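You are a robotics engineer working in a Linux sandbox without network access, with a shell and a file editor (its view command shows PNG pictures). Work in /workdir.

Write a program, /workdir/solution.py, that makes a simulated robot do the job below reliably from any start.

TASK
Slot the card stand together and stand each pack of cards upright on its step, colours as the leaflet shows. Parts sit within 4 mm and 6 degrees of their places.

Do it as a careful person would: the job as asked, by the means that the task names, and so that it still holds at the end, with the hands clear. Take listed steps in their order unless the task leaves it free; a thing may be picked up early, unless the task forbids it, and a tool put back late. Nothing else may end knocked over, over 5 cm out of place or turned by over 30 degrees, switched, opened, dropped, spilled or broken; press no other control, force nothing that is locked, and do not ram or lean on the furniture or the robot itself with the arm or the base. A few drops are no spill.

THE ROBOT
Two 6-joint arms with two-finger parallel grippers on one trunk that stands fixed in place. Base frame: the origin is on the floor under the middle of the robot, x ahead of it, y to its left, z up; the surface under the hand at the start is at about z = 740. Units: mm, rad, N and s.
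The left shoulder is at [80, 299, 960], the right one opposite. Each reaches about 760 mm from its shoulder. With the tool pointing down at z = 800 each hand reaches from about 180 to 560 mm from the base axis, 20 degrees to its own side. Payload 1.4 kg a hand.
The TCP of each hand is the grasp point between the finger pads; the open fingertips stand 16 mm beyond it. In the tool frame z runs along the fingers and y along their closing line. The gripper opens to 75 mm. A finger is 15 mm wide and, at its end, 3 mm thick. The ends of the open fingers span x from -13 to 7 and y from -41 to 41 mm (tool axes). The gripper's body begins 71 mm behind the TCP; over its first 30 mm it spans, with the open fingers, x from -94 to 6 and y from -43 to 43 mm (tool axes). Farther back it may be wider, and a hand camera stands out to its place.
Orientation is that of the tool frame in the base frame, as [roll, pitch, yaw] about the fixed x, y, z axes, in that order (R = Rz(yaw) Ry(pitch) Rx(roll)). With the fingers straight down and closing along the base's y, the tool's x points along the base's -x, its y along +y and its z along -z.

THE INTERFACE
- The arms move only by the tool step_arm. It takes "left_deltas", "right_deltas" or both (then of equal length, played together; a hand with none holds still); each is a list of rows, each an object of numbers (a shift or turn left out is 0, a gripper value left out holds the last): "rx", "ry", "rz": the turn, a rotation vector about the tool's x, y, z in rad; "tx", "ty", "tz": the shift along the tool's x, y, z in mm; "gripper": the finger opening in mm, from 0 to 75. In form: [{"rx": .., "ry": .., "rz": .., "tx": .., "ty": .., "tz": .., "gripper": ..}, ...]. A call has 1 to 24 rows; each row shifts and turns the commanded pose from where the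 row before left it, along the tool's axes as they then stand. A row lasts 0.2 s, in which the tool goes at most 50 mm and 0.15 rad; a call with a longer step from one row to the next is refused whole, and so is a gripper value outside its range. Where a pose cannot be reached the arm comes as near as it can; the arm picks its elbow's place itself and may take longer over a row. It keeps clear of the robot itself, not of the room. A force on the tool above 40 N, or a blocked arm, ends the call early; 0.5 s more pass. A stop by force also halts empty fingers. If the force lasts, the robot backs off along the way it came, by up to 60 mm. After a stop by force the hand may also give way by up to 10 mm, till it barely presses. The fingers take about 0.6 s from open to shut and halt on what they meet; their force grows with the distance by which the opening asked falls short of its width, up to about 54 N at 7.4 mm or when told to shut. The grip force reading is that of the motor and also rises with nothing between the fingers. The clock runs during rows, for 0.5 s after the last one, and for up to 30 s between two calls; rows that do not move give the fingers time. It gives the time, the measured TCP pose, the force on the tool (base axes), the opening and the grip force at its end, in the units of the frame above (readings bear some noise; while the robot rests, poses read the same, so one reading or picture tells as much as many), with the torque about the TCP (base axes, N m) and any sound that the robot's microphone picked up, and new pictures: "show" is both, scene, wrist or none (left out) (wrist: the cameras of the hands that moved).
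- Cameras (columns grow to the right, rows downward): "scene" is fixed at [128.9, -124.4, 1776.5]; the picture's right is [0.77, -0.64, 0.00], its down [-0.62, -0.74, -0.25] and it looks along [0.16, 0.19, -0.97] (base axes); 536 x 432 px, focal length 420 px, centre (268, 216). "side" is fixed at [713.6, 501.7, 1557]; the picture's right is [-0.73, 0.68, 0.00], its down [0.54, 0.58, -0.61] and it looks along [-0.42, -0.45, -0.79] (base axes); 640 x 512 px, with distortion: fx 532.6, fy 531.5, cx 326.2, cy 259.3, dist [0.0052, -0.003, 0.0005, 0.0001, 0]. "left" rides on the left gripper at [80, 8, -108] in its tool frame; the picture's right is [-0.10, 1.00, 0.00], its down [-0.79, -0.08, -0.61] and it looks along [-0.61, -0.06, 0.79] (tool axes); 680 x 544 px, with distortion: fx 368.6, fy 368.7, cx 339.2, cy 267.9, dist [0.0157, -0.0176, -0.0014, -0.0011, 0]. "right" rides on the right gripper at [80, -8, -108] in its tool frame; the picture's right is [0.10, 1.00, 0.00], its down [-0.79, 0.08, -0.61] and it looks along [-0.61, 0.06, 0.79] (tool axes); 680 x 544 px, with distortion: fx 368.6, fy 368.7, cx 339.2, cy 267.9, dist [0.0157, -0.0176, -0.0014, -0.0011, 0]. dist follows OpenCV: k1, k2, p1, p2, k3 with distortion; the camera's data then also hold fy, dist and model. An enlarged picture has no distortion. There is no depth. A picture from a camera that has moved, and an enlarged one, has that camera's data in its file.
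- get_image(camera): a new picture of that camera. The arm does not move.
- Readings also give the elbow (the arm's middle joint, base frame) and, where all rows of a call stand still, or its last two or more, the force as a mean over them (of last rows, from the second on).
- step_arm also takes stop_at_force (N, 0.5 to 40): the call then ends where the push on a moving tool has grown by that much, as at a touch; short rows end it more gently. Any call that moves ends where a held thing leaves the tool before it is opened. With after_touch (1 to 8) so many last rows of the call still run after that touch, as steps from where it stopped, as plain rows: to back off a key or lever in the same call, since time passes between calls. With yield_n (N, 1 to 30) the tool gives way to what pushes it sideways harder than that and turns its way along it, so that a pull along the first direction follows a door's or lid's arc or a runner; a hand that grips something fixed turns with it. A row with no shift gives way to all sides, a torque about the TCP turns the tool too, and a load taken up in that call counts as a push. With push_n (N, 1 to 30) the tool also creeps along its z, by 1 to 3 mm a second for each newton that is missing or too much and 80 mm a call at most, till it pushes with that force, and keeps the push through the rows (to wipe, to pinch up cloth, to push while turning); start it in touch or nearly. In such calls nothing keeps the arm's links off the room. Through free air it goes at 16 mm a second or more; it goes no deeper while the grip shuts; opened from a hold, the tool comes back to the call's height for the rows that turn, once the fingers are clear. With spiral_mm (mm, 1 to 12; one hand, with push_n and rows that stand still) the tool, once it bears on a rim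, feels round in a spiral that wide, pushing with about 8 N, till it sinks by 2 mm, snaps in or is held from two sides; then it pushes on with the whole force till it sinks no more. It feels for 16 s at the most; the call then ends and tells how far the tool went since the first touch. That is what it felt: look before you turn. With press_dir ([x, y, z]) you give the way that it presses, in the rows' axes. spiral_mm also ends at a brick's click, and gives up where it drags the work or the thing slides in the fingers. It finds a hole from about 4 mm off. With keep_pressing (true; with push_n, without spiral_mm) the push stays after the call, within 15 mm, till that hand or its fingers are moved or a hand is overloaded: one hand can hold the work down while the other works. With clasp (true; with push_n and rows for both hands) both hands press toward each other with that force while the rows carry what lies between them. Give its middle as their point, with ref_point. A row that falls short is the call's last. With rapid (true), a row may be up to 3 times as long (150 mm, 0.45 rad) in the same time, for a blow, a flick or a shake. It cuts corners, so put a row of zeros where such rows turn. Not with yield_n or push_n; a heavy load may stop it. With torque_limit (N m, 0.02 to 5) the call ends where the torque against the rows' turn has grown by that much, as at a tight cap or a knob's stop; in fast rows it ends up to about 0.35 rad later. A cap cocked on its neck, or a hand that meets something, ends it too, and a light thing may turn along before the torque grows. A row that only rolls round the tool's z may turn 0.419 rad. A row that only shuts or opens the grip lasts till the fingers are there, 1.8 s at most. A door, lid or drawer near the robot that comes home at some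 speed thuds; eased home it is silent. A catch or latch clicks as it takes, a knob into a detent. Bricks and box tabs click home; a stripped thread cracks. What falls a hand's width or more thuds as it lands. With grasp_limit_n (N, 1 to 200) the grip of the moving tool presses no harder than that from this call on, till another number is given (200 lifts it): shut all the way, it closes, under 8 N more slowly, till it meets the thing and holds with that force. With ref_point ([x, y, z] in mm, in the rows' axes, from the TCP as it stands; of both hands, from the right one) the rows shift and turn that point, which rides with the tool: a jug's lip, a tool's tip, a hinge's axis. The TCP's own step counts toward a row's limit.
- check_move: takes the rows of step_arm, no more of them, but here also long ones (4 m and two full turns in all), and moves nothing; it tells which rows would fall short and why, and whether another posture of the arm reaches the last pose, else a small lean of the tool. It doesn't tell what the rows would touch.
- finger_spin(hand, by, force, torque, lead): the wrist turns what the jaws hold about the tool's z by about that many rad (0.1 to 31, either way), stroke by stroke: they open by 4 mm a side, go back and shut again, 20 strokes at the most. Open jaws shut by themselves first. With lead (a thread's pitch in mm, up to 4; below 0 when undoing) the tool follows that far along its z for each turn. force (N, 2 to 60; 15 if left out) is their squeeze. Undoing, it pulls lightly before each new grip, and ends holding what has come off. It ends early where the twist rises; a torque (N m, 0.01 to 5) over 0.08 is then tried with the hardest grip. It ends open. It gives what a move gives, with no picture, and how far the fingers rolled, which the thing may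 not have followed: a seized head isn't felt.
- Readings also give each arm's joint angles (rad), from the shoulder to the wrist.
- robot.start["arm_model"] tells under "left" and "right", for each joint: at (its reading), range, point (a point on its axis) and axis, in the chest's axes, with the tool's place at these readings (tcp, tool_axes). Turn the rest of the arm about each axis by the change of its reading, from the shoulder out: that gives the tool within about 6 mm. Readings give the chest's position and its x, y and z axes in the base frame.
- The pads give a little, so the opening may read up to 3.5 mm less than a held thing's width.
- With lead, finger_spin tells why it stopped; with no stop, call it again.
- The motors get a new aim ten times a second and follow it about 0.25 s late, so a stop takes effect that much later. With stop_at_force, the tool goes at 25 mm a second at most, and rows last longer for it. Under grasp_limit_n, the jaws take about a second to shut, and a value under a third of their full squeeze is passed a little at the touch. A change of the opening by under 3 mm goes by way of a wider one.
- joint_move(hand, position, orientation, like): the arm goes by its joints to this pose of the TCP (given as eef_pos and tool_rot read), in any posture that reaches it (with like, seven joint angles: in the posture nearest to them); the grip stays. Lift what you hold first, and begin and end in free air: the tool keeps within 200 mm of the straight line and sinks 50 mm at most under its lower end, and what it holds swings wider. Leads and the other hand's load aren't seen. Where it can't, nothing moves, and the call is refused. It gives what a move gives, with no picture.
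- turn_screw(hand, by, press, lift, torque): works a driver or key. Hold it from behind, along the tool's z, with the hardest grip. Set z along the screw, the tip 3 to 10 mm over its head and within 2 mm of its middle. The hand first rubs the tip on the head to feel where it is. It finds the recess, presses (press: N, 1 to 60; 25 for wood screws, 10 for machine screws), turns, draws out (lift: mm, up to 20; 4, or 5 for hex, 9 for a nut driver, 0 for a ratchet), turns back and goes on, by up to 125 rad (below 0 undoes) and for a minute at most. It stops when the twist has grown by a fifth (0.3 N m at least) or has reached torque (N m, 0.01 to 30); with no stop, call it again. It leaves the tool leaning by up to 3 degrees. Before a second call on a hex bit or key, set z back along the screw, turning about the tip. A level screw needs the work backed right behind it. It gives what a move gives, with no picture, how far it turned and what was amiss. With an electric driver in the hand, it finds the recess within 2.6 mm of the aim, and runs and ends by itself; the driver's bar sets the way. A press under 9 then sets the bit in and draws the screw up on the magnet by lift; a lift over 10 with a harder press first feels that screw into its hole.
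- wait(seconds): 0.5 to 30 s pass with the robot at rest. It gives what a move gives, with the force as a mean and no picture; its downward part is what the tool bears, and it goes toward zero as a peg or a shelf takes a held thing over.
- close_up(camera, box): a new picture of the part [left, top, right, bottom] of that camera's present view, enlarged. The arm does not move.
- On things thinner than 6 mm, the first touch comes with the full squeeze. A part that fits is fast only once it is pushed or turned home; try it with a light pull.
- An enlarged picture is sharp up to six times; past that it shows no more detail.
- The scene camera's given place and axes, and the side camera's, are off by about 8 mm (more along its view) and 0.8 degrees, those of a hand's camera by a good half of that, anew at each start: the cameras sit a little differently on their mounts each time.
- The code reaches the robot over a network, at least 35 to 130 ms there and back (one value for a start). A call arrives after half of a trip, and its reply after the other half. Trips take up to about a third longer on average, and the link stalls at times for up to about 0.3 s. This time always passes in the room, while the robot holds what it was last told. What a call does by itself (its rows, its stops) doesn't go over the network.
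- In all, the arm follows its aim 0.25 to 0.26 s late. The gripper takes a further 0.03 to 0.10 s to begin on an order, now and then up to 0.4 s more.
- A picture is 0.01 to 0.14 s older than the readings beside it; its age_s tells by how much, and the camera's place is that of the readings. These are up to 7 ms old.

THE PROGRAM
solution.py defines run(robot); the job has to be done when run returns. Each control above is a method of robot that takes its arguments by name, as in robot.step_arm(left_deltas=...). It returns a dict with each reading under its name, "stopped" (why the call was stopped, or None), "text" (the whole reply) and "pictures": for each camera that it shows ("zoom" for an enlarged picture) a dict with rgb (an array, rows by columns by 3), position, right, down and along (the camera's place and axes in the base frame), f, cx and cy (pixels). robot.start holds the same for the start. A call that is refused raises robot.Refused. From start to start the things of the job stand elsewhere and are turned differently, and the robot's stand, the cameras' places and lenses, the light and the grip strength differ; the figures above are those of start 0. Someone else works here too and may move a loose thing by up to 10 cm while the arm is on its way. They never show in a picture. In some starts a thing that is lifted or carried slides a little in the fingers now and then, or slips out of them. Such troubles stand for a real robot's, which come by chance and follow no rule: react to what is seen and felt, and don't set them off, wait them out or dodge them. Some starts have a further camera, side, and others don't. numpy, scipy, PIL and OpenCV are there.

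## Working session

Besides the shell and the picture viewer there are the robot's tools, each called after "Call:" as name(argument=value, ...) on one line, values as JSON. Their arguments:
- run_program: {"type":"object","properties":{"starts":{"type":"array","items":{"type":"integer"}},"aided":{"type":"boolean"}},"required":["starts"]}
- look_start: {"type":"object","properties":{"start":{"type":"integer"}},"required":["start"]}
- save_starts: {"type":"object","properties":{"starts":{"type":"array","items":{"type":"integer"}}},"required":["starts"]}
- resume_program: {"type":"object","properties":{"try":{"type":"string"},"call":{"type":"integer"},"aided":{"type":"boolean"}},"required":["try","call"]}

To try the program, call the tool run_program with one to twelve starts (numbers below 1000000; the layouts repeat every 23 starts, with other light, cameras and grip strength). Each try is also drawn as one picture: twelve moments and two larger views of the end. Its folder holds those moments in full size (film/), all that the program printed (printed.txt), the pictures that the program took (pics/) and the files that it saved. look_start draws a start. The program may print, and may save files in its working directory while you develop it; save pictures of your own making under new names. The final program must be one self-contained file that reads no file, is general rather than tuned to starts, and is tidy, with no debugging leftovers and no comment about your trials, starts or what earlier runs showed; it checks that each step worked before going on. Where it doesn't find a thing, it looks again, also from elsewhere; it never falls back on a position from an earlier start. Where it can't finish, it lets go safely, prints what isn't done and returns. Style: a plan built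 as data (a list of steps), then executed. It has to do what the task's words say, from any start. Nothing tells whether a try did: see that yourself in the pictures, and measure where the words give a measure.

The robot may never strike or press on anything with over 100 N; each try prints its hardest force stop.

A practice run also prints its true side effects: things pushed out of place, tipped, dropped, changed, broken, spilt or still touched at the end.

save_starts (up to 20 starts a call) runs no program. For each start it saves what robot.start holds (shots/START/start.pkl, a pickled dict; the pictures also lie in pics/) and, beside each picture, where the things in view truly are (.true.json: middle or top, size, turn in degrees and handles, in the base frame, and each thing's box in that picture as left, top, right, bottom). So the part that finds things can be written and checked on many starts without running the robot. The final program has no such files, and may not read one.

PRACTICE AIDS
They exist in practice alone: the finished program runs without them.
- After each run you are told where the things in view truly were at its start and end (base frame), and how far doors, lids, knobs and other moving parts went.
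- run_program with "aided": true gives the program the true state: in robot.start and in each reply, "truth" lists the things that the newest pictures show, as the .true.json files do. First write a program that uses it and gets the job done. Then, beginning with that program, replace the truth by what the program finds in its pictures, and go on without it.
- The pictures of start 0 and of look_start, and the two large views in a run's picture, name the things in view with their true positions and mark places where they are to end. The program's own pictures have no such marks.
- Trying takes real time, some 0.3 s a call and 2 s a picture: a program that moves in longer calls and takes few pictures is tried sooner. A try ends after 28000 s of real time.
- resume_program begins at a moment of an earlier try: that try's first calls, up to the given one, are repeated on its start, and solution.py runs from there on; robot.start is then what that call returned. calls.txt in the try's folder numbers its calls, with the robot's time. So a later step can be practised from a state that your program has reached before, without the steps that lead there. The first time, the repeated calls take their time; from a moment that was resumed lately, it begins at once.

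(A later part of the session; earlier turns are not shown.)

```bash
cd /workdir && cat src/d_body.py src/e_arm.py
```

```text
# ---------------------------------------------------------------- the arms' build
# Joints, from the shoulder out: pan, shoulder, elbow, wrist pitch, wrist yaw, roll. Side is 1 on the left, else -1.

LOWEST = np.array([-1.5, -1.2, 0.42, -1.536, -1.536, -2.059])
HIGHEST = np.array([1.5, 1.9, 2.75, 1.536, 1.536, 2.059])
JOINT_AXES = (2, 1, 1, 1, 0, 2)
UPPER_ARM, FOREARM, ELBOW_SET, WRIST = 264.0, 245.0, 60.0, 74.0
TOOL = np.array([44.0, 0.0, 166.3])
DOWN = pose(np.diag([-1.0, 1.0, -1.0]))
LINKS = {1: Shape(box(-33, 33, -45, 45, -30, 297)),
         2: Shape(box(-88, 33, -45, 45, -33, 70), box(-88, -32, -38, 38, 70, 275)),
         3: Shape(box(-70, 35, -35, 35, -30, 104)),
         5: Shape(box(-73, -15, -29, 29, -190, -101), box(-15, 70, -10, 10, -135, -118),
                  box(64, 106, -24, 24, -140, -96))}
FIXTURES = [Body("table", Shape(box(190, 1000, -800, 800, TABLE - 100, TABLE))),
            Body("trunk", Shape(box(-80, 190, -420, 420, 800, 895), box(-65, 10, -35, 35, 895, 1600))),
            Body("bounds", Shape(box(-300, 1000, -800, -690, 700, 1600), box(-300, 1000, 690, 800, 700, 1600)))]
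UNSEEN = Body("whatever stands on the table", Shape(box(330, 1000, -600, 600, TABLE, TABLE + 190)))


def shoulder(side):
    return np.array([60.0, 300.0 * side, 960.0])


def link_frames(side, joints):
    """The frame after each joint, the last moved on to the TCP. Takes one posture or an array of them."""
    joints = np.asarray(joints, float)
    starts = (shoulder(side), (20, 0, 0), (0, 0, UPPER_ARM), (-ELBOW_SET, 0, FOREARM), (0, 0, WRIST), (0, 0, 0))
    frames = [np.eye(4)]
    for index, (axis, start) in enumerate(zip(JOINT_AXES, starts)):
        step = np.broadcast_to(shift(*start), joints.shape[:-1] + (4, 4)).copy()
        a, b, angle = (axis + 1) % 3, (axis + 2) % 3, joints[..., index]
        step[..., a, a] = step[..., b, b] = np.cos(angle)
        step[..., b, a], step[..., a, b] = np.sin(angle), -np.sin(angle)
        frames.append(frames[-1] @ step)
    return frames[1:-1] + [frames[-1] @ shift(*TOOL)]


def forward(side, joints):
    return link_frames(side, joints)[-1]


def backward(side, tool):
    """The joints that put the TCP at a pose, or at each of an array of poses. Out of reach, the elbow is straight."""
    axes = tool[..., :3, :3]
    wrist = tool[..., :3, 3] - axes @ TOOL - shoulder(side)
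    pan = np.arctan2(wrist[..., 1], wrist[..., 0])
    cos, sin = np.cos(pan)[..., None], np.sin(pan)[..., None]
    outward, across = cos * axes[..., 0, :] + sin * axes[..., 1, :], cos * axes[..., 1, :] - sin * axes[..., 0, :]
    pitch = np.arctan2(outward[..., 2], axes[..., 2, 2]) % (2 * np.pi)
    out = np.hypot(wrist[..., 0], wrist[..., 1]) - 20 - WRIST * np.sin(pitch)
    up = wrist[..., 2] - WRIST * np.cos(pitch)
    forearm = np.hypot(ELBOW_SET, FOREARM)
    bend = np.arccos(np.clip((out ** 2 + up ** 2 - UPPER_ARM ** 2 - forearm ** 2) / (2 * UPPER_ARM * forearm), -1, 1))
    lean = np.arctan2(out, up) - np.arctan2(forearm * np.sin(bend), UPPER_ARM + forearm * np.cos(bend))
    elbow = bend + np.arctan2(ELBOW_SET, FOREARM)
    return np.stack([pan, lean, elbow, pitch - lean - elbow, -np.arcsin(np.clip(across[..., 2], -1, 1)),
                     np.arctan2(across[..., 0], across[..., 1])], -1)


def jacobian(side, joints):
    """How the TCP shifts and turns, along its own axes, with each joint."""
    frames = link_frames(side, joints)
    local = inverse(frames[-1]) @ np.array(frames[:-1] + [frames[-1] @ shift(*-TOOL)])
    axes = local[np.arange(6), :3, JOINT_AXES]
    return np.c_[np.cross(local[:, :3, 3], axes), axes].T


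def leeway(joints):
    """How far the joint that is nearest to its limit is from it."""
    return np.minimum(joints - LOWEST, HIGHEST - joints).min(-1)


@lru_cache(maxsize=None)
def hand_shape(opening, fingers=True):
    """The gripper in the tool's frame; its edges are those of the fingers that its own camera sees."""
    prisms, edges = [box(-94, 6, -43, 43, -101, -68)], []
    for side in (-1, 1):
        slices = [(3.5, [(6.5, 16), (-6, 16), (-10, 8.5), (-21, -4), (6.5, -4)]),
                  (8, [(6.5, -4), (-21, -4), (-38, -23), (6.5, -23)]),
                  (15, [(6.5, -23), (-38, -23), (-55, -42), (6.5, -42)]),
                  (22, [(6.5, -42), (-55, -42), (-92, -62), (-92, -75), (6.5, -75)])]
        for thickness, outline in slices if fingers else ():
            prisms.append(Prism(1, *sorted(side * (opening / 2 + np.array([0, thickness]))), outline))
        for ends in (((-10, -0.4, 8.5), (-38, 1.0, -23.4)), ((6.5, 2.86, 10), (6.5, 5.34, -4)),
                     ((6.5, 7.22, -14), (6.5, 18.93, -42))):
            edges.append([(x, side * (y + opening / 2), z) for x, y, z in ends] + [(0.6, 0, -0.8)] * 2)
    return Shape(*prisms, edges=np.array(edges))


# ---------------------------------------------------------------- cameras and arms

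class Trouble(Exception):
    """A step did not go as planned."""


class Lost(Trouble):
    """A group of things is not where it was."""

    def __init__(self, group):
        super().__init__(f"the {group[0].name} is not where it was")
        self.group = group


class Slipped(Trouble):
    """A held body has left the fingers."""

    def __init__(self, body):
        super().__init__(f"the {body.name} slipped out of the fingers")
        self.body = body


class Camera:
    """One of the robot's cameras. Its pose is the best guess of where it truly is."""

    def __init__(self, robot, name):
        self.robot, self.name = robot, name
        self.whole = View(robot.start["pictures"][name])
        self.pose = self.whole.given.copy()

    def look(self, points=None, border=12):
        """A new picture, enlarged round the points if there are any."""
        self.whole.pose, size = self.pose, self.whole.size
        share = 1.0
        if points is not None:
            pixels = np.clip(self.whole.project(points), 0, size)
            low, high = pixels.min(0) - border, pixels.max(0) + border
            share = max(((high - low) / size).max(), 0.17)
        if share > 0.85:
            view = View(self.robot.get_image(camera=self.name)["pictures"][self.name])
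        else:
            first = np.clip((low + high - share * size) / 2, 0, (1 - share) * size)
            frame = [int(value) for value in (*first, *(first + share * size))]
            view = View(self.robot.close_up(camera=self.name, box=frame)["pictures"]["zoom"])
        view.pose = self.pose.copy()
        return view


class Calibration:
    """How far the tool truly lies from its reading: a Gaussian process over postures, taught by the hand's camera."""
    JOINT_OFFSETS = np.array([1.0, 1.0, 1.0, 2.2, 2.2, 2.2]) * DEG
    JOINT_GIVE = np.array([0.3, 0.5, 0.5, 0.8, 0.8, 0.5]) * DEG
    WORLD = np.array([14, 14, 3, 0.3 * DEG, 0.3 * DEG, 0.8 * DEG])
    MOUNT = np.array([1.5, 1.5, 1.5, 0.4 * DEG, 0.4 * DEG, 0.4 * DEG])
    NOISE = np.array([1.5, 1.5, 1.0, 0.25 * DEG, 0.25 * DEG, 0.25 * DEG])

    def __init__(self, side):
        self.side, self.marks = side, []

    def causes(self, joints):
        frame, moves = shift(-450, 0, -TABLE) @ forward(self.side, joints), jacobian(self.side, joints)
        back = frame[:3, :3].T
        world = np.block([[back, back @ np.cross(np.eye(3), frame[:3, 3]).T], [0 * back, back]])
        return joints, np.c_[moves * self.JOINT_OFFSETS, world * self.WORLD, np.diag(self.MOUNT)], moves * self.JOINT_GIVE

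    def links(self, joints, steady, local):
        """How the error at one posture goes together with those at the marks."""
        postures, steadies, locals_ = self.marked
        nearness = np.exp(-np.sum((postures - joints) ** 2, 1))[:, None, None]
        return steady @ np.concatenate(steadies).T + local @ np.concatenate(nearness * locals_).T

    def learn(self, joints, error, doubt):
        self.marks = [mark for mark in self.marks if np.linalg.norm(mark[0][0] - joints) > 0.1]
        self.marks.append((self.causes(joints), error, self.NOISE + 2 * doubt))
        causes, errors, noises = zip(*self.marks)
        self.marked, self.errors = list(map(np.array, zip(*causes))), np.ravel(errors)
        self.weights = np.linalg.inv(np.vstack([self.links(*cause) for cause in causes]) + np.diag(np.ravel(noises) ** 2))

    def guess(self, joints):
        """The likeliest error at a posture, along the tool's axes, and the doubt about it."""
        here = self.causes(joints)
        variance = np.sum(np.hstack(here[1:]) ** 2, 1)
        if not self.marks:
            return np.zeros(6), np.sqrt(variance)
        links = self.links(*here)
        gain = links @ self.weights
        return gain @ self.errors, np.sqrt(variance - np.sum(gain * links, 1))


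class Arm:
    """One arm. Postures are in the terms of its readings; tool poses are where the tool truly is."""
    STICTION = np.array([0.007, 0.024, -0.012, -0.013, 0.013, 0.011])
    STIFFNESS = np.array([80e3, 80e3, 80e3, 10e3, 10e3, 10e3])
    STRIDE, SWING, ROWS = 36.0, 0.13, 24
    ROOM = 32.0

    def __init__(self, robot, name):
        self.robot, self.name, self.side = robot, name, 1 if name == "left" else -1
        self.note(robot.start)
        self.aim, self.sag = self.joints.copy(), np.zeros(6)
        self.camera = Camera(robot, name)
        self.mount = inverse(forward(self.side, self.joints)) @ self.camera.pose
        self.calibration, self.residue = Calibration(self.side), np.eye(4)
        self.held, self.hold = None, None

    def note(self, reply):
        axes = Rotation.from_euler("xyz", reply[self.name + "_tool_rot"]).as_matrix()
        self.joints = backward(self.side, pose(axes, reply[self.name + "_eef_pos"]))
        self.opening = float(reply[self.name + "_grip_width"])
        self.force = np.array(reply[self.name + "_contact_force"])

    def correction(self, joints):
        return untwist(self.calibration.guess(joints)[0]) @ self.residue

    def tool(self):
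        return forward(self.side, self.joints) @ self.correction(self.joints)

    def posture(self, tool):
        joints = backward(self.side, tool)
        for _ in range(3):
            joints = backward(self.side, tool @ inverse(self.correction(joints)))
        return joints

    def saw_itself(self, view, doubt):
        """Take in where a fitted view of the hand's camera shows the tool to be."""
        error = inverse(forward(self.side, self.joints)) @ view.pose @ inverse(self.mount)
        self.calibration.learn(self.joints, twist(error), doubt)
        self.residue = inverse(untwist(self.calibration.guess(self.joints)[0])) @ error

    def look(self, points=None, border=12):
        self.camera.pose = self.tool() @ self.mount
        view = self.camera.look(points, border)
        view.riders = self.riders(round(self.opening))
        return view

    def riders(self, opening):
        """The hand, somewhat enlarged, in its own camera's frame."""
        return [Body("hand", hand_shape(opening + grow), inverse(self.mount) @ shift(z=2)) for grow in (-3, 3)]

    def bodies(self, tool=None):
        """The links and the hand, with the tool where it is or at another pose."""
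        frames = link_frames(self.side, backward(self.side, self.tool() if tool is None else tool))
        return [Body("link", shape, frames[k]) for k, shape in (*LINKS.items(), (5, hand_shape(round(self.opening))))]

    def room(self, tools, bodies, opening=None, load=None):
        """The distance from the bodies to the arm, and to a load (studs in the tool's frame), at each tool pose."""
        frames = link_frames(self.side, backward(self.side, np.asarray(tools)))
        hand = hand_shape(round(self.opening if opening is None else opening))
        parts = [(k, LINKS[k].studs) for k in (2, 3, 5)] + [(5, hand.studs)] + ([] if load is None else [(5, load)])
        return room(np.concatenate([spread(frames[k], studs) for k, studs in parts], -2), bodies)

    def run(self, postures, opening=None):
        """Send the arm through the postures."""
        rows, aims, last = [], [], self.aim
        for aim in np.clip(np.array(postures) - self.sag, LOWEST - 0.04, HIGHEST):
            for count in range(1, 200):
                frames = forward(self.side, np.linspace(last, aim, count + 1))
                steps = np.array([twist(inverse(a) @ b) for a, b in zip(frames, frames[1:])])
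                if np.all(np.linalg.norm(steps.reshape(-1, 2, 3), axis=2) < (self.STRIDE, self.SWING)):
                    break
            rows += [dict(zip(("tx", "ty", "tz", "rx", "ry", "rz"), map(float, step))) for step in steps]
            aims += list(np.linspace(last, aim, count + 1)[1:])
            last = aim
        if opening is not None:
            rows[0]["gripper"] = float(opening)
        for first in range(0, len(rows), self.ROWS):
            reply = self.robot.step_arm(**{self.name + "_deltas": rows[first:first + self.ROWS]})
            self.note(reply)
            stopped = reply["stopped"] or ("out of reach" if "out of reach" in reply["text"] else "")
            self.aim = self.joints if stopped else aims[:first + self.ROWS][-1]
            if self.held:
                self.held.pose = self.tool() @ self.hold
                if "left the tool" in stopped or self.opening < 1.5:
                    raise Slipped(self.unload())
            if stopped:
                raise Trouble(f"the {self.name} arm did not get there: {stopped}")

    def grip(self, opening):
        self.run([self.aim + self.sag] * 3, opening)

    def take(self, body):
        """Reckon from now on with a body in the fingers."""
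        self.held, self.hold = body, inverse(self.tool()) @ body.pose

    def give(self, newtons):
        """How far the joints give under a downward force on the middle of the held body."""
        force = self.tool()[2, :3] * -newtons
        lever = (self.hold @ inverse(self.held.pose) @ self.held.middle())[:3, 3]
        return jacobian(self.side, self.joints).T @ np.r_[force, np.cross(lever, force)] / self.STIFFNESS

    def unload(self):
        """Reckon no longer with the held body, and give it."""
        body = self.held
        if body:
            self.sag, self.held = np.zeros(6), None
        return body

    def let_go(self, opening):
        """Stop pressing, and open the fingers."""
        self.unload()
        self.run([self.joints] * 2)
        self.grip(opening)

    def shake(self, postures, sizes):
        """Go through the postures with a fine tremor, which keeps the joints from sticking."""
        beats = np.broadcast_to(sizes, len(postures)) * (-1) ** np.arange(len(postures))
        self.run([*(np.array(postures) + beats[:, None] * self.STICTION), postures[-1]])

    def line(self, tool, stride):
        """Postures along the straight way from the present aim to a tool pose."""
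        start, end = forward(self.side, self.aim + self.sag), forward(self.side, self.posture(tool))
        way = twist(inverse(start) @ end)
        count = int(max(np.linalg.norm(way[:3]), 150 * np.linalg.norm(way[3:])) / stride) + 1
        return [backward(self.side, start @ untwist(way * k / count)) for k in range(1, count + 1)]

    def glide(self, tool, stride=2.5, tremor=1.2):
        self.shake(self.line(tool, stride), tremor)

    def press(self, tool, newtons):
        """Bring the held body to a pose and bear straight down on it there, with no push to the side."""
        way = np.array(self.line(tool, 1.5) + [self.posture(tool)] * 10)
        share = np.clip((np.arange(len(way)) - len(way) + 14) / 9, 0, 1)
        self.shake(way + share[:, None] * self.give(newtons), 1.2)

    def settle(self, tool, within=1.0, tries=4):
        """Come to rest at a tool pose nearby, in free air, and learn how far the joints sag there."""
        goal = self.posture(tool)
        for _ in range(tries):
            way = self.line(tool, 4.0)
            self.shake(way + [goal] * 21, np.r_[np.full(len(way), 1.4), np.linspace(1.4, 0.2, 21)])
            miss = twist(inverse(forward(self.side, goal)) @ forward(self.side, self.joints))
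            miss = np.linalg.norm(miss[:3]) + 40 * np.linalg.norm(miss[3:])
            self.sag = self.sag + (self.joints - goal) * np.interp(miss, (1.0, 4.0), (0.35, 1.0))
            log('   settle', self.name, round(miss, 2), 'sag', self.sag * 1000)  #D
            if miss < within:
                break

    def travel(self, tool, bodies, opening=None):
        """Go to a tool pose by the shortest way that keeps clear of the bodies."""
        self.residue = np.eye(4)
        start, goal = self.joints, self.posture(tool)
        load = carry(self.hold, self.held.shape.studs) if self.held else None
        widest = max(self.opening, opening or 0)
        stops = (start + RANDOM.uniform(0, 1, (300, 1)) * (goal - start)
                 + RANDOM.normal((0, -0.15, -0.05, 0, 0, 0), 0.25, (300, 6)) * RANDOM.uniform(0.2, 1.6, (300, 1)))
        ends = forward(self.side, [start, goal])
        backed = [backward(self.side, shift(z=up) @ ends @ shift(z=-back)) for up, back in product((0, 35, 70), (0, 45))]
        stops = np.concatenate([*backed[1:], stops])
        stops = np.r_[[start, goal], stops[leeway(stops) > 0.08][:120]]
        errors = np.array([self.calibration.guess(stop)[0] for stop in stops])

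        def rooms(postures, shifts):
            return self.room(forward(self.side, postures) @ np.array(list(map(untwist, shifts))), bodies, widest, load)

        free = rooms(stops, errors)

        def clear(a, b):
            count = int(np.linalg.norm(stops[a] - stops[b]) / 0.06) + 3
            postures = np.linspace(stops[a], stops[b], count)
            near_ends = free[:2] - 4 + 60 * np.linalg.norm(postures[:, None] - stops[:2], axis=2)
            return np.all(rooms(postures, np.linspace(errors[a], errors[b], count)) >= np.minimum(near_ends.min(1), self.ROOM))

        usable = (free > self.ROOM) | (np.arange(len(stops)) < 2)
        lengths = (np.linalg.norm(stops[:, None] - stops, axis=2) + 0.1) * np.outer(usable, usable)
        passed = set()
        for _ in range(700):
            before, way = dijkstra(lengths, indices=1, return_predecessors=True)[1], [0]
            while way[-1] > 1 or len(way) == 1:
                way.append(before[way[-1]])
            if way[-1] < 0:
                break
            for leg in set(zip(way, way[1:])) - passed:
                if not clear(*leg):
                    lengths[leg] = lengths[leg[::-1]] = 0
                    break
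                passed.add(leg)
            else:
                log('   travel', self.name, 'via', len(way) - 2, 'checks', _, 'ends', free[:2], 'goal', goal)  #D
                corners = stops[way]
                ease = [goal + unit(corners[-2] - goal) * min(0.04, np.linalg.norm(corners[-2] - goal))]
                return self.run([*corners[1:-1], *ease, goal], opening)
        raise Trouble(f"no free way for the {self.name} arm")
```

```bash
cd /workdir && cat src/f_bench.py src/g_base.py
```

```text
# ---------------------------------------------------------------- knowing where things are

def grid_places(xs, ys):
    return np.stack(np.meshgrid(xs, ys, 0.0), -1).reshape(-1, 3)


def on_table(group, mm, degrees):
    """The play of a group that may slide and turn on a level surface."""
    return Play(group, shift(*group[0].pose[:3, 3]), (mm, mm, 0.01), (0.001, 0.001, degrees))


class Bench:
    """The robot and what it knows of the things on the table."""

    def __init__(self, robot):
        self.arms = [Arm(robot, "left"), Arm(robot, "right")]
        self.scene = Camera(robot, "scene")
        self.groups = kit()
        self.stand, self.base = self.groups["stand"], self.groups["stand"][0]
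        self.found = []
        self.stripes, self.overviews = None, []

    def other(self, arm):
        return self.arms[arm is self.arms[0]]

    def arm_beside(self, group):
        return self.arms[int(group[0].pose[1, 3] < self.base.pose[1, 3])]

    def group_of(self, body):
        return next((group for group in self.groups.values() if body in group), None)

    def things(self, *but):
        return [body for group in self.found for body in group if body not in but]

    def obstacles(self, arm, *but):
        other = self.other(arm)
        unknown = [UNSEEN] if len(self.found) < len(self.groups) else []
        return FIXTURES + unknown + self.things(*but) + other.bodies() + ([other.held] if other.held else [])

    def park(self, arm):
        tool = shift(250, 460 * arm.side, 1030 + (40 if arm.held else 0)) @ rot_z(0.5 * arm.side) @ rot_y(-0.35) @ DOWN
        if np.linalg.norm(arm.posture(tool) - arm.joints) > 0.15:
            arm.travel(tool, self.obstacles(arm))

    def find(self, group):
        """Seek a group all over the table with the scene camera. Gives an enlarged view of it."""
        for arm in self.arms:
            self.park(arm)
        self.found = [known for known in self.found if known is not group]
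        others = self.things() + [body for arm in self.arms for body in arm.bodies()]
        places = grid_places(np.arange(240, 900, 8.0), np.arange(-520, 521, 8.0))
        places = places[room(places[:, None] + (0, 0, TABLE + 10), self.things()) > 50]
        yaws = (np.arange(-180, 180, 5) if group is self.stand else np.arange(-48, 49, 4)) * DEG
        whole, home = self.scene.look(), [body.pose for body in group]
        self.found.append(group)
        for move in sweep(whole, group, places, yaws):
            for body, frame in zip(group, home):
                body.pose = move @ frame
            view = self.scene.look(np.concatenate([body.studs() for body in group]))
            if group == [self.base]:
                self.face_base(view)
            lens = Play([view], shift(*group[0].pose[:3, 3]), (0.01, 0.01, 12), (0.8, 0.8, 0.001))
            if match([view], group, [on_table(group, 6, 3)], [lens], others) > FAIR_MATCH:
                return view
        for body, frame in zip(group, home):
            body.pose = frame
        raise Trouble(f"the {group[0].name} is not to be seen")

    def face_base(self, view):
        """Of the base's four like-looking turns, take the one whose slots lie on the dark ones in the view."""
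        floors = [(x, y, 0) for front, back in TABS for x in np.arange(front + 2, back - 1) for y in (-45, 45)]
        home, results = self.base.pose, []
        for quarter in range(4):
            self.base.pose = home @ rot_z(quarter * np.pi / 2)
            search([view], [self.base], on_table(self.stand, 6, 3))
            results.append((view.read(view.tone, view.project(carry(self.base.pose, floors))).mean(), self.base.pose))
        self.base.pose = min(results, key=lambda result: result[0])[1]

    def survey(self):
        """Find everything from above, and read the colours of the packs, front to back, off the leaflet."""
        leaflet, view = self.groups["leaflet"][0], self.find(self.groups["leaflet"])
        self.stripes = np.array([colour([view], carry(leaflet.pose, points), ()) for points in LEAFLET_STRIPES])
        groups = [self.groups["pack tray"], self.groups["slat tray"], self.stand]
        self.overviews = [self.find(group) for group in groups]
        for view in self.overviews:
            view.pose = self.scene.pose
        lens = Play([self.scene, *self.overviews], shift(*self.base.pose[:3, 3]), (0.01, 0.01, 12), (0.8, 0.8, 0.001))
        match(self.overviews, self.things(leaflet), [on_table(group, 2, 1) for group in groups], [lens], judged=groups)

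    def colour_of(self, part):
        """The colour of a pack's plain top, or of a slat's faces."""
        levels = [(0, 90.2)] if part.shape is PACK else [(x, z) for x in (-3.2, 3.2) for z in range(30, 82, 5)]
        points = [(x, y, z) for x, z in levels for y in range(-55, 56, 5)]
        return colour(self.overviews, carry(part.pose, points), self.things())

    def viewpoint(self, arm, points, bearing, height, distance, avoid=()):
        """A tool pose from which the hand's camera sees the points, near a given bearing, height angle and distance."""
        middle = (points.min(0) + points.max(0)) / 2
        strays = RANDOM.normal(size=(1500, 4)) * RANDOM.uniform(0, 1.6, (1500, 1))
        strays = strays[np.argsort(np.linalg.norm(strays, axis=1))]
        view = arm.camera.whole
        view.riders = arm.riders(75)
        obstacles = [body for body in FIXTURES + self.things() + (list(avoid) or self.other(arm).bodies())]
        for around, above, away, roll in (bearing, height, distance, 0) + strays * (18 * DEG, 10 * DEG, 45, 25 * DEG):
            view.pose = (shift(*middle) @ rot_z(around) @ rot_y(-np.pi / 2 - above) @ shift(z=-away)
                         @ rot_z(roll - np.pi / 2) @ rot_x(-15 * DEG))
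            tool = view.pose @ inverse(arm.mount)
            if (leeway(backward(arm.side, tool)) > 0.18 and arm.room(tool, obstacles, 75) > 50
                    and len(view.shows(points, ())) > 0.85 * len(points)):
                log('   viewpoint', arm.name, round(around / DEG), round(above / DEG), round(away), round(roll / DEG))  #D
                return tool
        raise Trouble(f"the {arm.name} hand finds no place to look from")

    def look_over(self, arm, group, height=55 * DEG):
        """Look at a group from a distance, which teaches the arm where it truly is."""
        points = group[0].studs()
        home = shoulder(arm.side) - points.mean(0)
        arm.travel(self.viewpoint(arm, points, np.arctan2(home[1], home[0]), height, 380), self.obstacles(arm), 75)
        return self.locate(arm, group)

    def fit_mount(self, arm):
        """Find where the hand's camera sits by the look of its own fingers."""
        views, hands = [], []
        for index, opening in enumerate((18, 44, 75)):
            arm.grip(opening)
            shape = hand_shape(round(arm.opening, 1))
            views.append(arm.look(carry(arm.tool(), shape.edges[:, :2].reshape(-1, 3)), 35))
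            apart = arm.mount @ shift(3000 * index) @ inverse(arm.mount)
            views[-1].pose, views[-1].riders = apart @ arm.mount, []
            hands.append(Body("fingers", Shape(box(-60, -59, 0, 1, -90, -89), edges=shape.edges), apart))
        if match(views, hands, [Play(views, arm.mount, (3, 3, 7), 0.0001)]) < FAIR_MATCH:
            raise Trouble(f"the {arm.name} camera does not see its fingers")
        log('   mount', arm.name, (views[0].pose - arm.mount)[:3, 3])  #D
        arm.mount = views[0].pose

    def locate(self, arm, group, part=None, slid=1.0):
        """Tell from the hand's own camera where the tool is with respect to a group, and how a part stands in it."""
        view = arm.look()
        doubt = arm.calibration.guess(arm.joints)[1]
        hand = Play([view], arm.tool(), doubt[:3] + 1.5, doubt[3:] / DEG + 0.3)
        loose = [hand, on_table(group, slid, slid / 2)] + ([on_table([part], 1.0, 0.5)] if part else [])
        tight = [on_table(known, 1.0, 0.4) for known in self.found if known is not group]
        bodies = self.things(*self.groups["leaflet"])
        home = [body.pose for body in bodies]
        if match([view], bodies, loose, tight, self.other(arm).bodies(), [group]) < FAIR_MATCH:
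            for body, frame in zip(bodies, home):
                body.pose = frame
            raise Lost(group)
        log('   located', arm.name, 'moved', twist(inverse(arm.tool()) @ view.pose @ inverse(arm.mount)) / SIX, 'prior', hand.sigma / SIX)  #D
        arm.saw_itself(view, hand.doubt)
        return view


# ---------------------------------------------------------------- setting out the base

def between(start, end, mm, degrees):
    """Level poses from one to another, in steps of at most so many mm and degrees; poses as (x, y, yaw)."""
    count = int(max(np.hypot(*(end - start)[:2]) / mm, abs(end[2] - start[2]) / (degrees * DEG))) + 1
    return np.linspace(start, end, count + 1)[1:]


def base_pose(spot):
    return shift(spot[0], spot[1], TABLE + BASE_TOP) @ rot_z(spot[2])


def base_spots(bench):
    """Places where the base has room to turn, and the one where both hands reach it best."""
    trays = [bench.groups[name][0] for name in ("slat tray", "pack tray")]
    middle = np.mean([tray.pose[:2, 3] for tray in trays], 0)
    rows = [grid_places(x, middle[1] + np.arange(-90, 91, 3.0)) for x in (max(middle[0] - 95, 360), middle[0])]
    hubs = [row[room(row[:, None] + (0, 0, TABLE + 10), trays, 200.0).argmax()] for row in rows]
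    rooms = room(spread(np.array(list(map(base_pose, rows[0]))), BASE.studs), bench.things(bench.base))
    return hubs, rows[0][np.argmin(np.abs(rows[0][:, 1] + 15) - 10 * np.minimum(rooms, 35))]


def plan_base_move(bench, hubs, goal):
    """The arm and grasp that bring the base nearest to its goal in one go, and the base's way."""
    start = np.r_[bench.base.pose[:2, 3], yaw_of(bench.base.pose)]
    holds = [(37, 20, 0), (37, 5, 1), (37, 35, 1), (-46, 12, 6)]
    options = []
    for hub, yaw in product(hubs, (start[2], start[2] - 2 * np.pi * np.sign(start[2]))):
        stops = [np.r_[start[:2], yaw], *([np.r_[hub[:2], yaw], hub] if abs(yaw) > 15 * DEG else []), goal]
        way = np.concatenate([stops[:1]] + [between(a, b, 15, 7) for a, b in zip(stops, stops[1:])])
        frames = np.array(list(map(base_pose, way)))
        left = np.hypot(*(way - goal)[:, :2].T) / 15 + np.abs(way[:, 2]) / (7 * DEG)
        left += 8 * (left > 0.5) + 0.1 * np.arange(len(way))
        for arm, side, flip, (x, tilt, cost) in product(bench.arms, (-1, 1), (0, np.pi), holds):
            grasp = shift(x, 67.7 * side, -9.5) @ rot_z(flip) @ DOWN @ rot_y(-tilt * DEG) @ shift(z=-16)
            slack = np.minimum.accumulate(leeway(backward(arm.side, np.r_[[frames[0] @ shift(z=70)], frames] @ grasp)))[1:]
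            costs = (left + cost + 6 * np.maximum(0.4 - slack, 0))[slack > 0.14]
            if len(costs) > 2:
                options.append((costs, arm, grasp, frames))
    best = (np.inf,)
    for costs, arm, grasp, frames in sorted(options, key=lambda option: option[0].min()):
        if costs.min() < best[0]:
            rooms = arm.room(frames[:len(costs)] @ grasp, FIXTURES[1:] + bench.things(bench.base), 42)
            rooms = np.minimum.accumulate(rooms)
            costs = (costs + np.maximum(40 - rooms, 0) / 6)[rooms > 15]
            if len(costs) > 2 and costs[-1] < best[0]:
                best = (costs[-1], arm, grasp, frames[:len(costs)])
    if len(best) == 1:
        raise Trouble("no hand can take hold of the base")
    log('  base plan', best[0], best[2][:3, 3], 'from', start / (1, 1, DEG), 'goal', goal)  #D
    return best[1:]


def take_base(bench, arm, grasp):
    """Pinch the base's margin, with one fingertip in a long slot."""
    base = bench.base
    bench.park(bench.other(arm))
    arm.travel(base.pose @ shift(z=60) @ grasp, bench.obstacles(arm), 42)
    bench.locate(arm, bench.stand)
    for _ in range(8):
        arm.settle(base.pose @ shift(z=15) @ grasp, within=2.0, tries=3)
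        bench.locate(arm, bench.stand)
        miss = twist(inverse(base.pose @ shift(z=15) @ grasp) @ arm.tool())
        log('  base aim', miss / SIX)  #D
        if abs(miss[1] - 16 * miss[3]) < 0.9 and np.linalg.norm(miss[:3]) < 4 and np.linalg.norm(miss[3:]) < 2 * DEG:
            arm.glide(base.pose @ shift(z=-2) @ grasp, 1.0)
            bench.locate(arm, bench.stand)
            log('  base dip', twist(inverse(base.pose) @ arm.tool() @ inverse(grasp)) / SIX)  #D
            if (arm.tool() @ inverse(grasp))[2, 3] < base.pose[2, 3] + 4:
                arm.grip(0)
                log('  base grip', arm.opening)  #D
                if 31 < arm.opening < 39:
                    return arm.take(base)
                arm.grip(42)
    raise Trouble("the fingers did not get hold of the base")


def set_out_base(bench):
    """Lay the base between the trays with its front to the robot, where both hands can work on it."""
    base = bench.base
    for _ in range(6):
        hubs, goal = base_spots(bench)
        if np.hypot(*(base.pose[:2, 3] - goal[:2])) < 18 and abs(yaw_of(base.pose)) < 7 * DEG:
            return
        arm, grasp, way = plan_base_move(bench, hubs, goal)
        take_base(bench, arm, grasp)
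        arm.sag = arm.give(WEIGHTS[BASE])
        arm.settle(shift(z=12) @ arm.tool(), within=4.0, tries=2)
        arm.run([arm.posture(frame @ shift(z=12) @ inverse(arm.hold)) for frame in way[1:]])
        arm.settle(way[-1] @ shift(z=8) @ inverse(arm.hold), within=4.0, tries=2)
        arm.press(way[-1] @ shift(z=-2) @ inverse(arm.hold), WEIGHTS[BASE])
        arm.let_go(42)
        base.pose = base_pose(np.r_[base.pose[:2, 3], yaw_of(base.pose)])
        arm.glide(shift(z=55) @ arm.tool())
        bench.locate(arm, bench.stand, slid=4.0)
        log('  base now', base.pose[:3, 3], yaw_of(base.pose) / DEG, 'wanted', way[-1][:3, 3], yaw_of(way[-1]) / DEG)  #D
    raise Trouble("the base does not lie where the hands can work on it")
```

```bash
cd /workdir && cat src/h_parts.py src/i_plan.py; cat dev/build.py dev/dbg.py
```

```text
# ---------------------------------------------------------------- fetching a part and putting it in

# How each kind of part is handled. Spots are where the TCP may lie on it, yaws turn the fingers across it, and the
# hand comes from and goes "away". The way in lists offsets from its seat, each with the sideways miss allowed at its
# feet. From there it slides down against what guides it; with its feet below "mouth" it has entered, below "home" it is in.
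Handling = namedtuple("Handling", "spots yaws away opening lift feet way_in slide mouth home")
HANDLING = {
    CHEEK: Handling(spots=[(26, 0, 104), (42, 0, 127)], yaws=(0, np.pi), away=(-45, 0, 55), opening=44, lift=60,
                    feet=[(-46, 0, -12), (46, 0, -12)], way_in=[((0, 0, 52), 99), ((0, 0, 16), 0.9)],
                    slide=[(0, 0, 1)], mouth=9, home=2),
    SLAT: Handling(spots=[(0, y, 58) for y in (0, -20, 20, -35, 35)], yaws=(-np.pi / 2, np.pi / 2), away=(0, 0, 68),
                   opening=32, lift=118, feet=[(0, -45, 0), (0, 45, 0)],
                   way_in=[((-8, 0, 88), 99), ((-7, 0, 66), 3.5), ((-4, 0, 35), 1.4)],
                   slide=[(-3, 0, 21), (3, 0, 16), (2, 0, 1)], mouth=11, home=2),
    PACK: Handling(spots=[(0, y, 77) for y in (0, -15, 15, -30, 30)], yaws=(-np.pi / 2, np.pi / 2), away=(0, 0, 56),
                   opening=40, lift=124, feet=[(0, -45, 0), (0, 45, 0)], way_in=[((-6, 0, 94), 99), ((-4, 0, 72), 2.2)],
                   slide=[(-3, 0, 45), (5, 0, 38), (4, 0, 14)], mouth=25, home=5),
}
MOST_LEAN = 8


def thickness(part):
    return min(part.shape.high - part.shape.low)


def loosened(part):
    """The opening that just frees a part between its neighbours in the stand."""
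    return thickness(part) + 7


def cheek_seat(side):
    return shift(0, CHEEK_APART * side, 0)


def slat_seat(step):
    return shift(*notch(step)) @ shift(z=-NOTCH_DEPTH)


def pack_seat(step):
    return shift(*notch(step)) @ shift(STEP_RUN / 2, 0, STEP_RISE + NOTCH_DEPTH)


def within_reach(arm, frame, grasp, most=25, pivot=0.0):
    """The tool pose for a grasp, leaned toward the robot about a height on the part as far as the arm is too short."""
    tools = np.array([frame @ shift(z=pivot) @ rot_y(-lean * DEG) @ shift(z=-pivot) @ grasp
                      for lean in np.arange(0, most + 0.1, 0.5)])
    slack = leeway(backward(arm.side, tools @ inverse(arm.correction(arm.posture(tools[0])))))
    return tools[np.argmax(np.minimum(slack, 0.06))]


def way_at_tray(arm, part, grasp):
    """Tool poses clear of a part and just over it, then holding it: in its holder and on the way out."""
    handling = HANDLING[part.shape]
    poses = [within_reach(arm, part.pose @ shift(*np.multiply(handling.away, share)), grasp, pivot=grasp[2, 3] - 16)
             for share in (1.0, 0.7)]
    poses.append(within_reach(arm, part.pose, grasp, MOST_LEAN))
    return poses + [within_reach(arm, part.pose @ shift(z=height), grasp) for height in (14, 32, handling.lift)]


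def over_seat(arm, seat, grasp, offset):
    """The tool pose that holds a part at an offset from its seat; the higher it is, the more it may lean."""
    return within_reach(arm, seat @ shift(*offset), grasp, np.interp(offset[2], (0, 35, 70), (2, 7, 20)))


def choose_grasp(bench, arm, part, seat):
    """The handiest grasp with which the arm can both draw the part from its tray and put it into its seat."""
    handling = HANDLING[part.shape]
    options = list(product(enumerate(handling.spots), handling.yaws, range(-10, 66, 5)))
    grasps = np.array([shift(*spot) @ rot_z(yaw) @ DOWN @ rot_y(-tilt * DEG) for (_, spot), yaw, tilt in options])
    slack = leeway(backward(arm.side, np.array([seat, seat @ shift(z=40)])[:, None] @ grasps)).min(0)
    costs = [0.6 * index + abs(tilt - 15) / 12 for (index, _), _, tilt in options] + 12 * np.maximum(0.35 - slack, 0)
    obstacles, best = FIXTURES + bench.things(part), (20, None)
    for index in np.argsort(costs):
        grasp, cost = grasps[index], costs[index]
        if cost > best[0]:
            break
        way_out = way_at_tray(arm, part, grasp)
        way_in = [over_seat(arm, seat, grasp, offset) for offset in [(0, 0, 0), *dict(handling.way_in), handling.slide[0]]]
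        leans = [np.linalg.norm(turn_vector(inverse(part.pose @ grasp) @ tool)) / DEG for tool in way_out]
        reach = min(leeway(arm.posture(tool)) for tool in way_out + way_in)
        palm = [Body("palm", shape, part.pose @ grasp) for shape in (hand_shape(0, False), LINKS[5])]
        if reach > -0.03 and room(part.studs(), palm) > 8:
            free = min(*arm.room(way_out, obstacles, handling.opening), *arm.room(way_in, obstacles, loosened(part)), 12)
            cost += 25 * max(0.1 - reach, 0) + (12 - free) / 8 + 0.4 * leans[2] + 0.1 * max(leans) + 99 * (free < 0.2)
            best = min(best, (cost, grasp, index, reach, free), key=lambda entry: entry[0])
    if best[1] is None:
        raise Trouble(f"the {arm.name} hand has no grasp for the {part.name}")
    log('  grasp', options[best[2]], 'slack %.2f reach %.2f cost %.1f' % (slack[best[2]], best[3], best[0]), 'free', round(best[4], 1))  #D
    return best[1]


def pinch(arm, part, tool):
    """Come down astride a part and shut the fingers on it."""
    opening = arm.opening
    arm.settle(tool, within=3.5, tries=2)
    arm.grip(0)
    log('  gripped', arm.opening, 'q', arm.joints)  #D
    if not -3.5 < arm.opening - thickness(part) < 2:
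        arm.let_go(opening)
        raise Trouble(f"the fingers missed the {part.name}")


def fetch(bench, arm, part, grasp):
    """Draw a part up out of its tray."""
    tray = bench.group_of(part)
    arm.travel(way_at_tray(arm, part, grasp)[0], bench.obstacles(arm), HANDLING[part.shape].opening)
    bench.locate(arm, tray, part)
    arm.settle(way_at_tray(arm, part, grasp)[1], within=4.0, tries=2)
    bench.locate(arm, tray, part)
    astride, *way_out = way_at_tray(arm, part, grasp)[2:]
    pinch(arm, part, astride)
    part.pose = astride @ inverse(grasp)
    tray.remove(part)
    arm.take(part)
    for tool, stride in zip(way_out, (2.0, 3.0, 8.0)):
        arm.glide(tool, stride)


def offsets(bench, part, seat):
    """How far each of a part's two feet is from its place in the stand."""
    feet = np.array(HANDLING[part.shape].feet)
    return carry(inverse(bench.base.pose @ seat) @ part.pose, feet) - feet


def watch(bench, arm, part, seat, mm=2.0, degrees=1.0):
    """Tell from the other hand's camera how a part stands to its seat; it may have slid down in the fingers."""
    helper = bench.other(arm)
    bodies = [body for body in bench.stand if body is not part]
    low = part.shape.studs[part.shape.studs[:, 2] < 95]
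    marks = BASE.studs if part.shape is CHEEK else carry(seat @ shift(-15, 0, -45), low)
    view = helper.look(np.r_[carry(part.pose, low), carry(bench.base.pose, marks)], 8 + 2 * mm)
    loose = [on_table(bodies, 1.5, 0.7), Play([part], shift(*part.middle()[:3, 3]), (mm, mm, 2 * mm), degrees)]
    sway = Play([view], bench.base.pose @ seat, 0.6, 0.25)
    if match([view], bodies + [part], loose, [sway], arm.bodies(), [bodies, [part]]) < FAIR_MATCH:
        raise Trouble(f"the {part.name} or the stand is not seen where it should be")
    helper.saw_itself(view, sway.doubt)
    if arm.held:
        log('   hold moved', twist(inverse(arm.tool() @ arm.hold) @ part.pose) / SIX, 'base', bench.base.pose[:2, 3], round(yaw_of(bench.base.pose) / DEG, 2))  #D
        arm.take(part)
    log('  watch', twist(inverse(bench.base.pose @ seat) @ part.pose) / SIX, 'F', arm.force)  #D
    return offsets(bench, part, seat)


def rests_within(bench, arm, part, seat, sideways):
    """Whether a part that was just watched is home, and no farther than so many mm to the side of its place.

    A camera judges distance least well, so the part is taken to lie where its line of sight meets the seat.
    """
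    heights = offsets(bench, part, seat)[:, 2]
    if np.abs(heights).max() > HANDLING[part.shape].home:
        return False
    sight = part.middle()[:3, 3] - bench.other(arm).camera.pose[:3, 3]
    part.pose = shift(*-heights.min() * sight / sight[2]) @ part.pose
    if arm.held:
        arm.take(part)
    log('  rests', twist(inverse(bench.base.pose @ seat) @ part.pose) / SIX)  #D
    return np.all(np.abs(offsets(bench, part, seat)[:, :2].mean(0)) < (3.5, sideways))


def post_helper(bench, arm, part, seat):
    """Put the other hand where its camera sees the held part go in, from the front."""
    helper, seat = bench.other(arm), bench.base.pose @ seat
    tools = [over_seat(arm, seat, inverse(arm.hold), offset) for offset in ((0, 0, 0), HANDLING[part.shape].way_in[0][0])]
    points = np.concatenate([carry(tool @ arm.hold, part.shape.studs[part.shape.studs[:, 2] < 95]) for tool in tools])
    avoid = [body for tool in tools for body in arm.bodies(tool) + [Body("part", part.shape, tool @ arm.hold)]]
    bearing = yaw_of(seat) + np.pi - helper.side * 40 * DEG
    helper.travel(bench.viewpoint(helper, points, bearing, 32 * DEG, 340, avoid), bench.obstacles(helper), 75)
    bench.locate(helper, bench.stand)


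def insert(bench, arm, part, seat):
    """Steer a held part into its seat by eye, and press it home."""
    handling, feet = HANDLING[part.shape], partial(watch, bench, arm, part, seat)

    def at(*offset):
        return over_seat(arm, bench.base.pose @ seat, inverse(arm.hold), offset)

    def steer(offset, allowed):
        for _ in range(5):
            arm.settle(at(*offset), within=max(1.6 * allowed, 2.2), tries=3)
            miss = feet() - offset
            if np.abs(miss[:, :2]).max() < allowed and np.abs(miss[:, 2]).max() < 2 + allowed:
                return

    def enters():
        steer(*handling.way_in[-1])
        for offset in handling.slide:
            arm.glide(at(*offset), 1.5)
        return feet()[:, 2].max() < handling.mouth

    def comes_home():
        for newtons in (2.5, 5.0, 8.0):
            arm.press(at(0, 0, -2), newtons)
            if feet()[:, 2].max() < handling.home:
                return True
        return False

    if np.abs(offsets(bench, part, seat)).max() > 8:
        arm.travel(at(*handling.way_in[0][0]), bench.obstacles(arm))
        feet(5.0, 2.0)
        for offset, allowed in handling.way_in[1:-1]:
            steer(offset, allowed)
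        if not any(enters() and comes_home() for _ in range(6)):
            raise Trouble(f"the {part.name} does not go in")
    for sideways in (1.3, 1.6, 2.0, 2.4, 2.8):
        if rests_within(bench, arm, part, seat, sideways):
            return
        arm.settle(at(0, 0, 5), tries=1)
        comes_home()
    raise Trouble(f"the {part.name} does not come to its place")


def release(bench, arm, part, seat):
    """Let go of a part, draw the hand away and see whether it has stayed in its place."""
    grasp = inverse(arm.hold)
    arm.let_go(loosened(part))
    bench.stand.append(part)
    arm.glide(within_reach(arm, part.pose @ shift(*HANDLING[part.shape].away), grasp, pivot=grasp[2, 3] - 16), 3.0)
    watch(bench, arm, part, seat)
    return rests_within(bench, arm, part, seat, 2.8)


def install(bench, arm, part, seat):
    """Fetch a part, put it into its seat, let go and see that it stays there."""
    if arm.held is not part:
        fetch(bench, arm, part, choose_grasp(bench, arm, part, bench.base.pose @ seat))
    post_helper(bench, arm, part, seat)
    for _ in range(3):
        insert(bench, arm, part, seat)
        if release(bench, arm, part, seat):
            return
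        pinch(arm, part, part.pose @ inverse(arm.hold))
        bench.stand.remove(part)
        arm.take(part)
    raise Trouble(f"the {part.name} does not stay in its place")


# ---------------------------------------------------------------- the plan

Step = namedtuple("Step", "words action arguments")


def get_bearings(bench):
    """Find the things, and teach each arm where its camera and its tool truly are."""
    bench.survey()
    for name in ("slat tray", "pack tray"):
        arm = bench.arm_beside(bench.groups[name])
        bench.fit_mount(arm)
        bench.overviews.append(bench.look_over(arm, bench.groups[name]))
        bench.look_over(arm, bench.stand)
        bench.park(arm)


def make_plan(bench):
    """The leaflet's steps in their order: the base, the cheeks, the name slat, the plain slats, the packs."""
    trays = [bench.groups["pack tray"], bench.groups["slat tray"]]
    packs, slats = (tray[2:] for tray in trays)
    teal = min(slats, key=lambda slat: bench.colour_of(slat)[0])
    tints = np.array([bench.colour_of(pack) for pack in packs])
    likeness = unit(bench.stripes - bench.stripes.mean(0)) @ unit(tints - tints.mean(0)).T
    arms = [bench.arm_beside(tray) for tray in trays]
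    plan = [Step("set out the base", set_out_base, ())]
    for arm, tray in zip(arms, trays):
        plan.append(Step(f"slot in the {arm.name} cheek", install, (arm, tray[1], cheek_seat(arm.side))))
    for step, slat in enumerate([teal] + [slat for slat in slats if slat is not teal]):
        plan.append(Step(f"slot in slat {step + 1} from the front", install, (arms[1], slat, slat_seat(step))))
    for step, index in zip(*linear_sum_assignment(-likeness)):
        plan.append(Step(f"stand its pack on step {step + 1}", install, (arms[0], packs[index], pack_seat(step))))
    return plan


def back_off(bench, arm):
    """Raise a hand, with what it holds, till it is clear of everything."""
    load = carry(arm.hold, arm.held.shape.studs) if arm.held else None
    for _ in range(4):
        if arm.room(arm.tool(), bench.things(arm.held), load=load) < 15:
            arm.glide(within_reach(arm, shift(*arm.tool()[:3, 3]) @ shift(z=30), pose(arm.tool())))


def take_stock(bench, trouble):
    """Get clear after a trouble, and find again what has moved."""
    for arm in bench.arms:
        back_off(bench, arm)
    if isinstance(trouble, Lost):
        bench.find(trouble.group)
    elif isinstance(trouble, Slipped) and trouble.body is bench.base:
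        bench.base.pose = base_pose(np.r_[bench.base.pose[:2, 3], yaw_of(bench.base.pose)])
        bench.find(bench.stand)
    elif isinstance(trouble, Slipped):
        for arm in bench.arms:  #D
            arm.look()  #D
            bench.park(arm)  #D
        bench.scene.look()  #D
        raise RuntimeError("dropped")


def carry_out(bench, step):
    """Do a step, and try it again after a trouble. Gives the last trouble if it cannot be done."""
    trouble = None
    for _ in range(6):
        try:
            if trouble:
                take_stock(bench, trouble)
            step.action(bench, *step.arguments)
            return None
        except Trouble as new:
            log('TROUBLE', new)  #D
            trouble = new
    return trouble


def run(robot):
    bench = Bench(robot)
    carry_out(bench, Step("find the things", get_bearings, ()))
    for step in make_plan(bench):
        log('STEP', step.words)  #D
        trouble = carry_out(bench, step)
        if trouble:
            raise trouble
    for arm in bench.arms:
        bench.park(arm)
# build.py [final | extra files...]
import sys,glob,re
src=''.join(open(f).read() for f in sorted(glob.glob('/workdir/src/*.py')))
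if sys.argv[1:]==['final']:
    src=''.join(l for l in src.splitlines(True) if not l.rstrip().endswith('#D'))
else:
    src+=open('/workdir/dev/draw.py').read()+open('/workdir/dev/dbg.py').read()+''.join(open(f).read() for f in sys.argv[1:])
    src+='''
_run = run
def run(robot):
    try: _run(Spy(robot))
    except Exception: log(traceback.format_exc()); raise
'''
compile(src,'solution.py','exec')
open('/workdir/solution.py','w').write(src); print(len(src.splitlines()),'lines')


# ---- debugging aids
import pickle, time, os, traceback
np.set_printoptions(precision=2, suppress=True, linewidth=220)
SIX = np.array([1, 1, 1, DEG, DEG, DEG])
DBG = dict(n=0, calls=0, t0=time.time(), sim=0, truth=None)
def log(*a):
    with open('log.txt', 'a') as f: print('[%d %ds %ds]' % (DBG['calls'], DBG['sim'], time.time() - DBG['t0']), *a, file=f)
def shot(views, bodies, others, *a):
    for v in views:
        DBG['n'] += 1
        os.makedirs('ov', exist_ok=True)
        cv2.imwrite('ov/%03d.jpg' % DBG['n'], overlay(v, bodies, others, k=1.5))
    log('   shot', DBG['n'], *a)
class Spy:
    def __init__(s, r): s.r = r; s.start = r.start; s.Refused = r.Refused
    def __getattr__(s, k):
        if k.startswith('__') or k == 'r': raise AttributeError(k)
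        def f(**kw):
            r = getattr(s.r, k)(**kw); DBG['calls'] += 1; DBG['sim'] = r.get('time_s', DBG['sim'])
            for t in r.get('truth') or []:
                if 'centre' in t and not any(w in t['name'] for w in ('plain', 'cheek')):
                    now = np.r_[t['centre'], t.get('yaw', 0)]; was = DBG.setdefault(t['name'], now)
                    if np.abs(now - was).max() > 2.5 and ('tray' in t['name'] or 'base' in t['name']):
                        log('TRUE move', t['name'], was, now); DBG[t['name']] = now
            odd = [l for l in r['text'].split('\n') if not l.startswith(('left_', 'right_', 'chest', 'time_s', 'left joints', 'right joints'))]
            if k == 'step_arm' and odd: log('   TEXT', odd)
            return r
        return f
    def __getstate__(s): return {}
```

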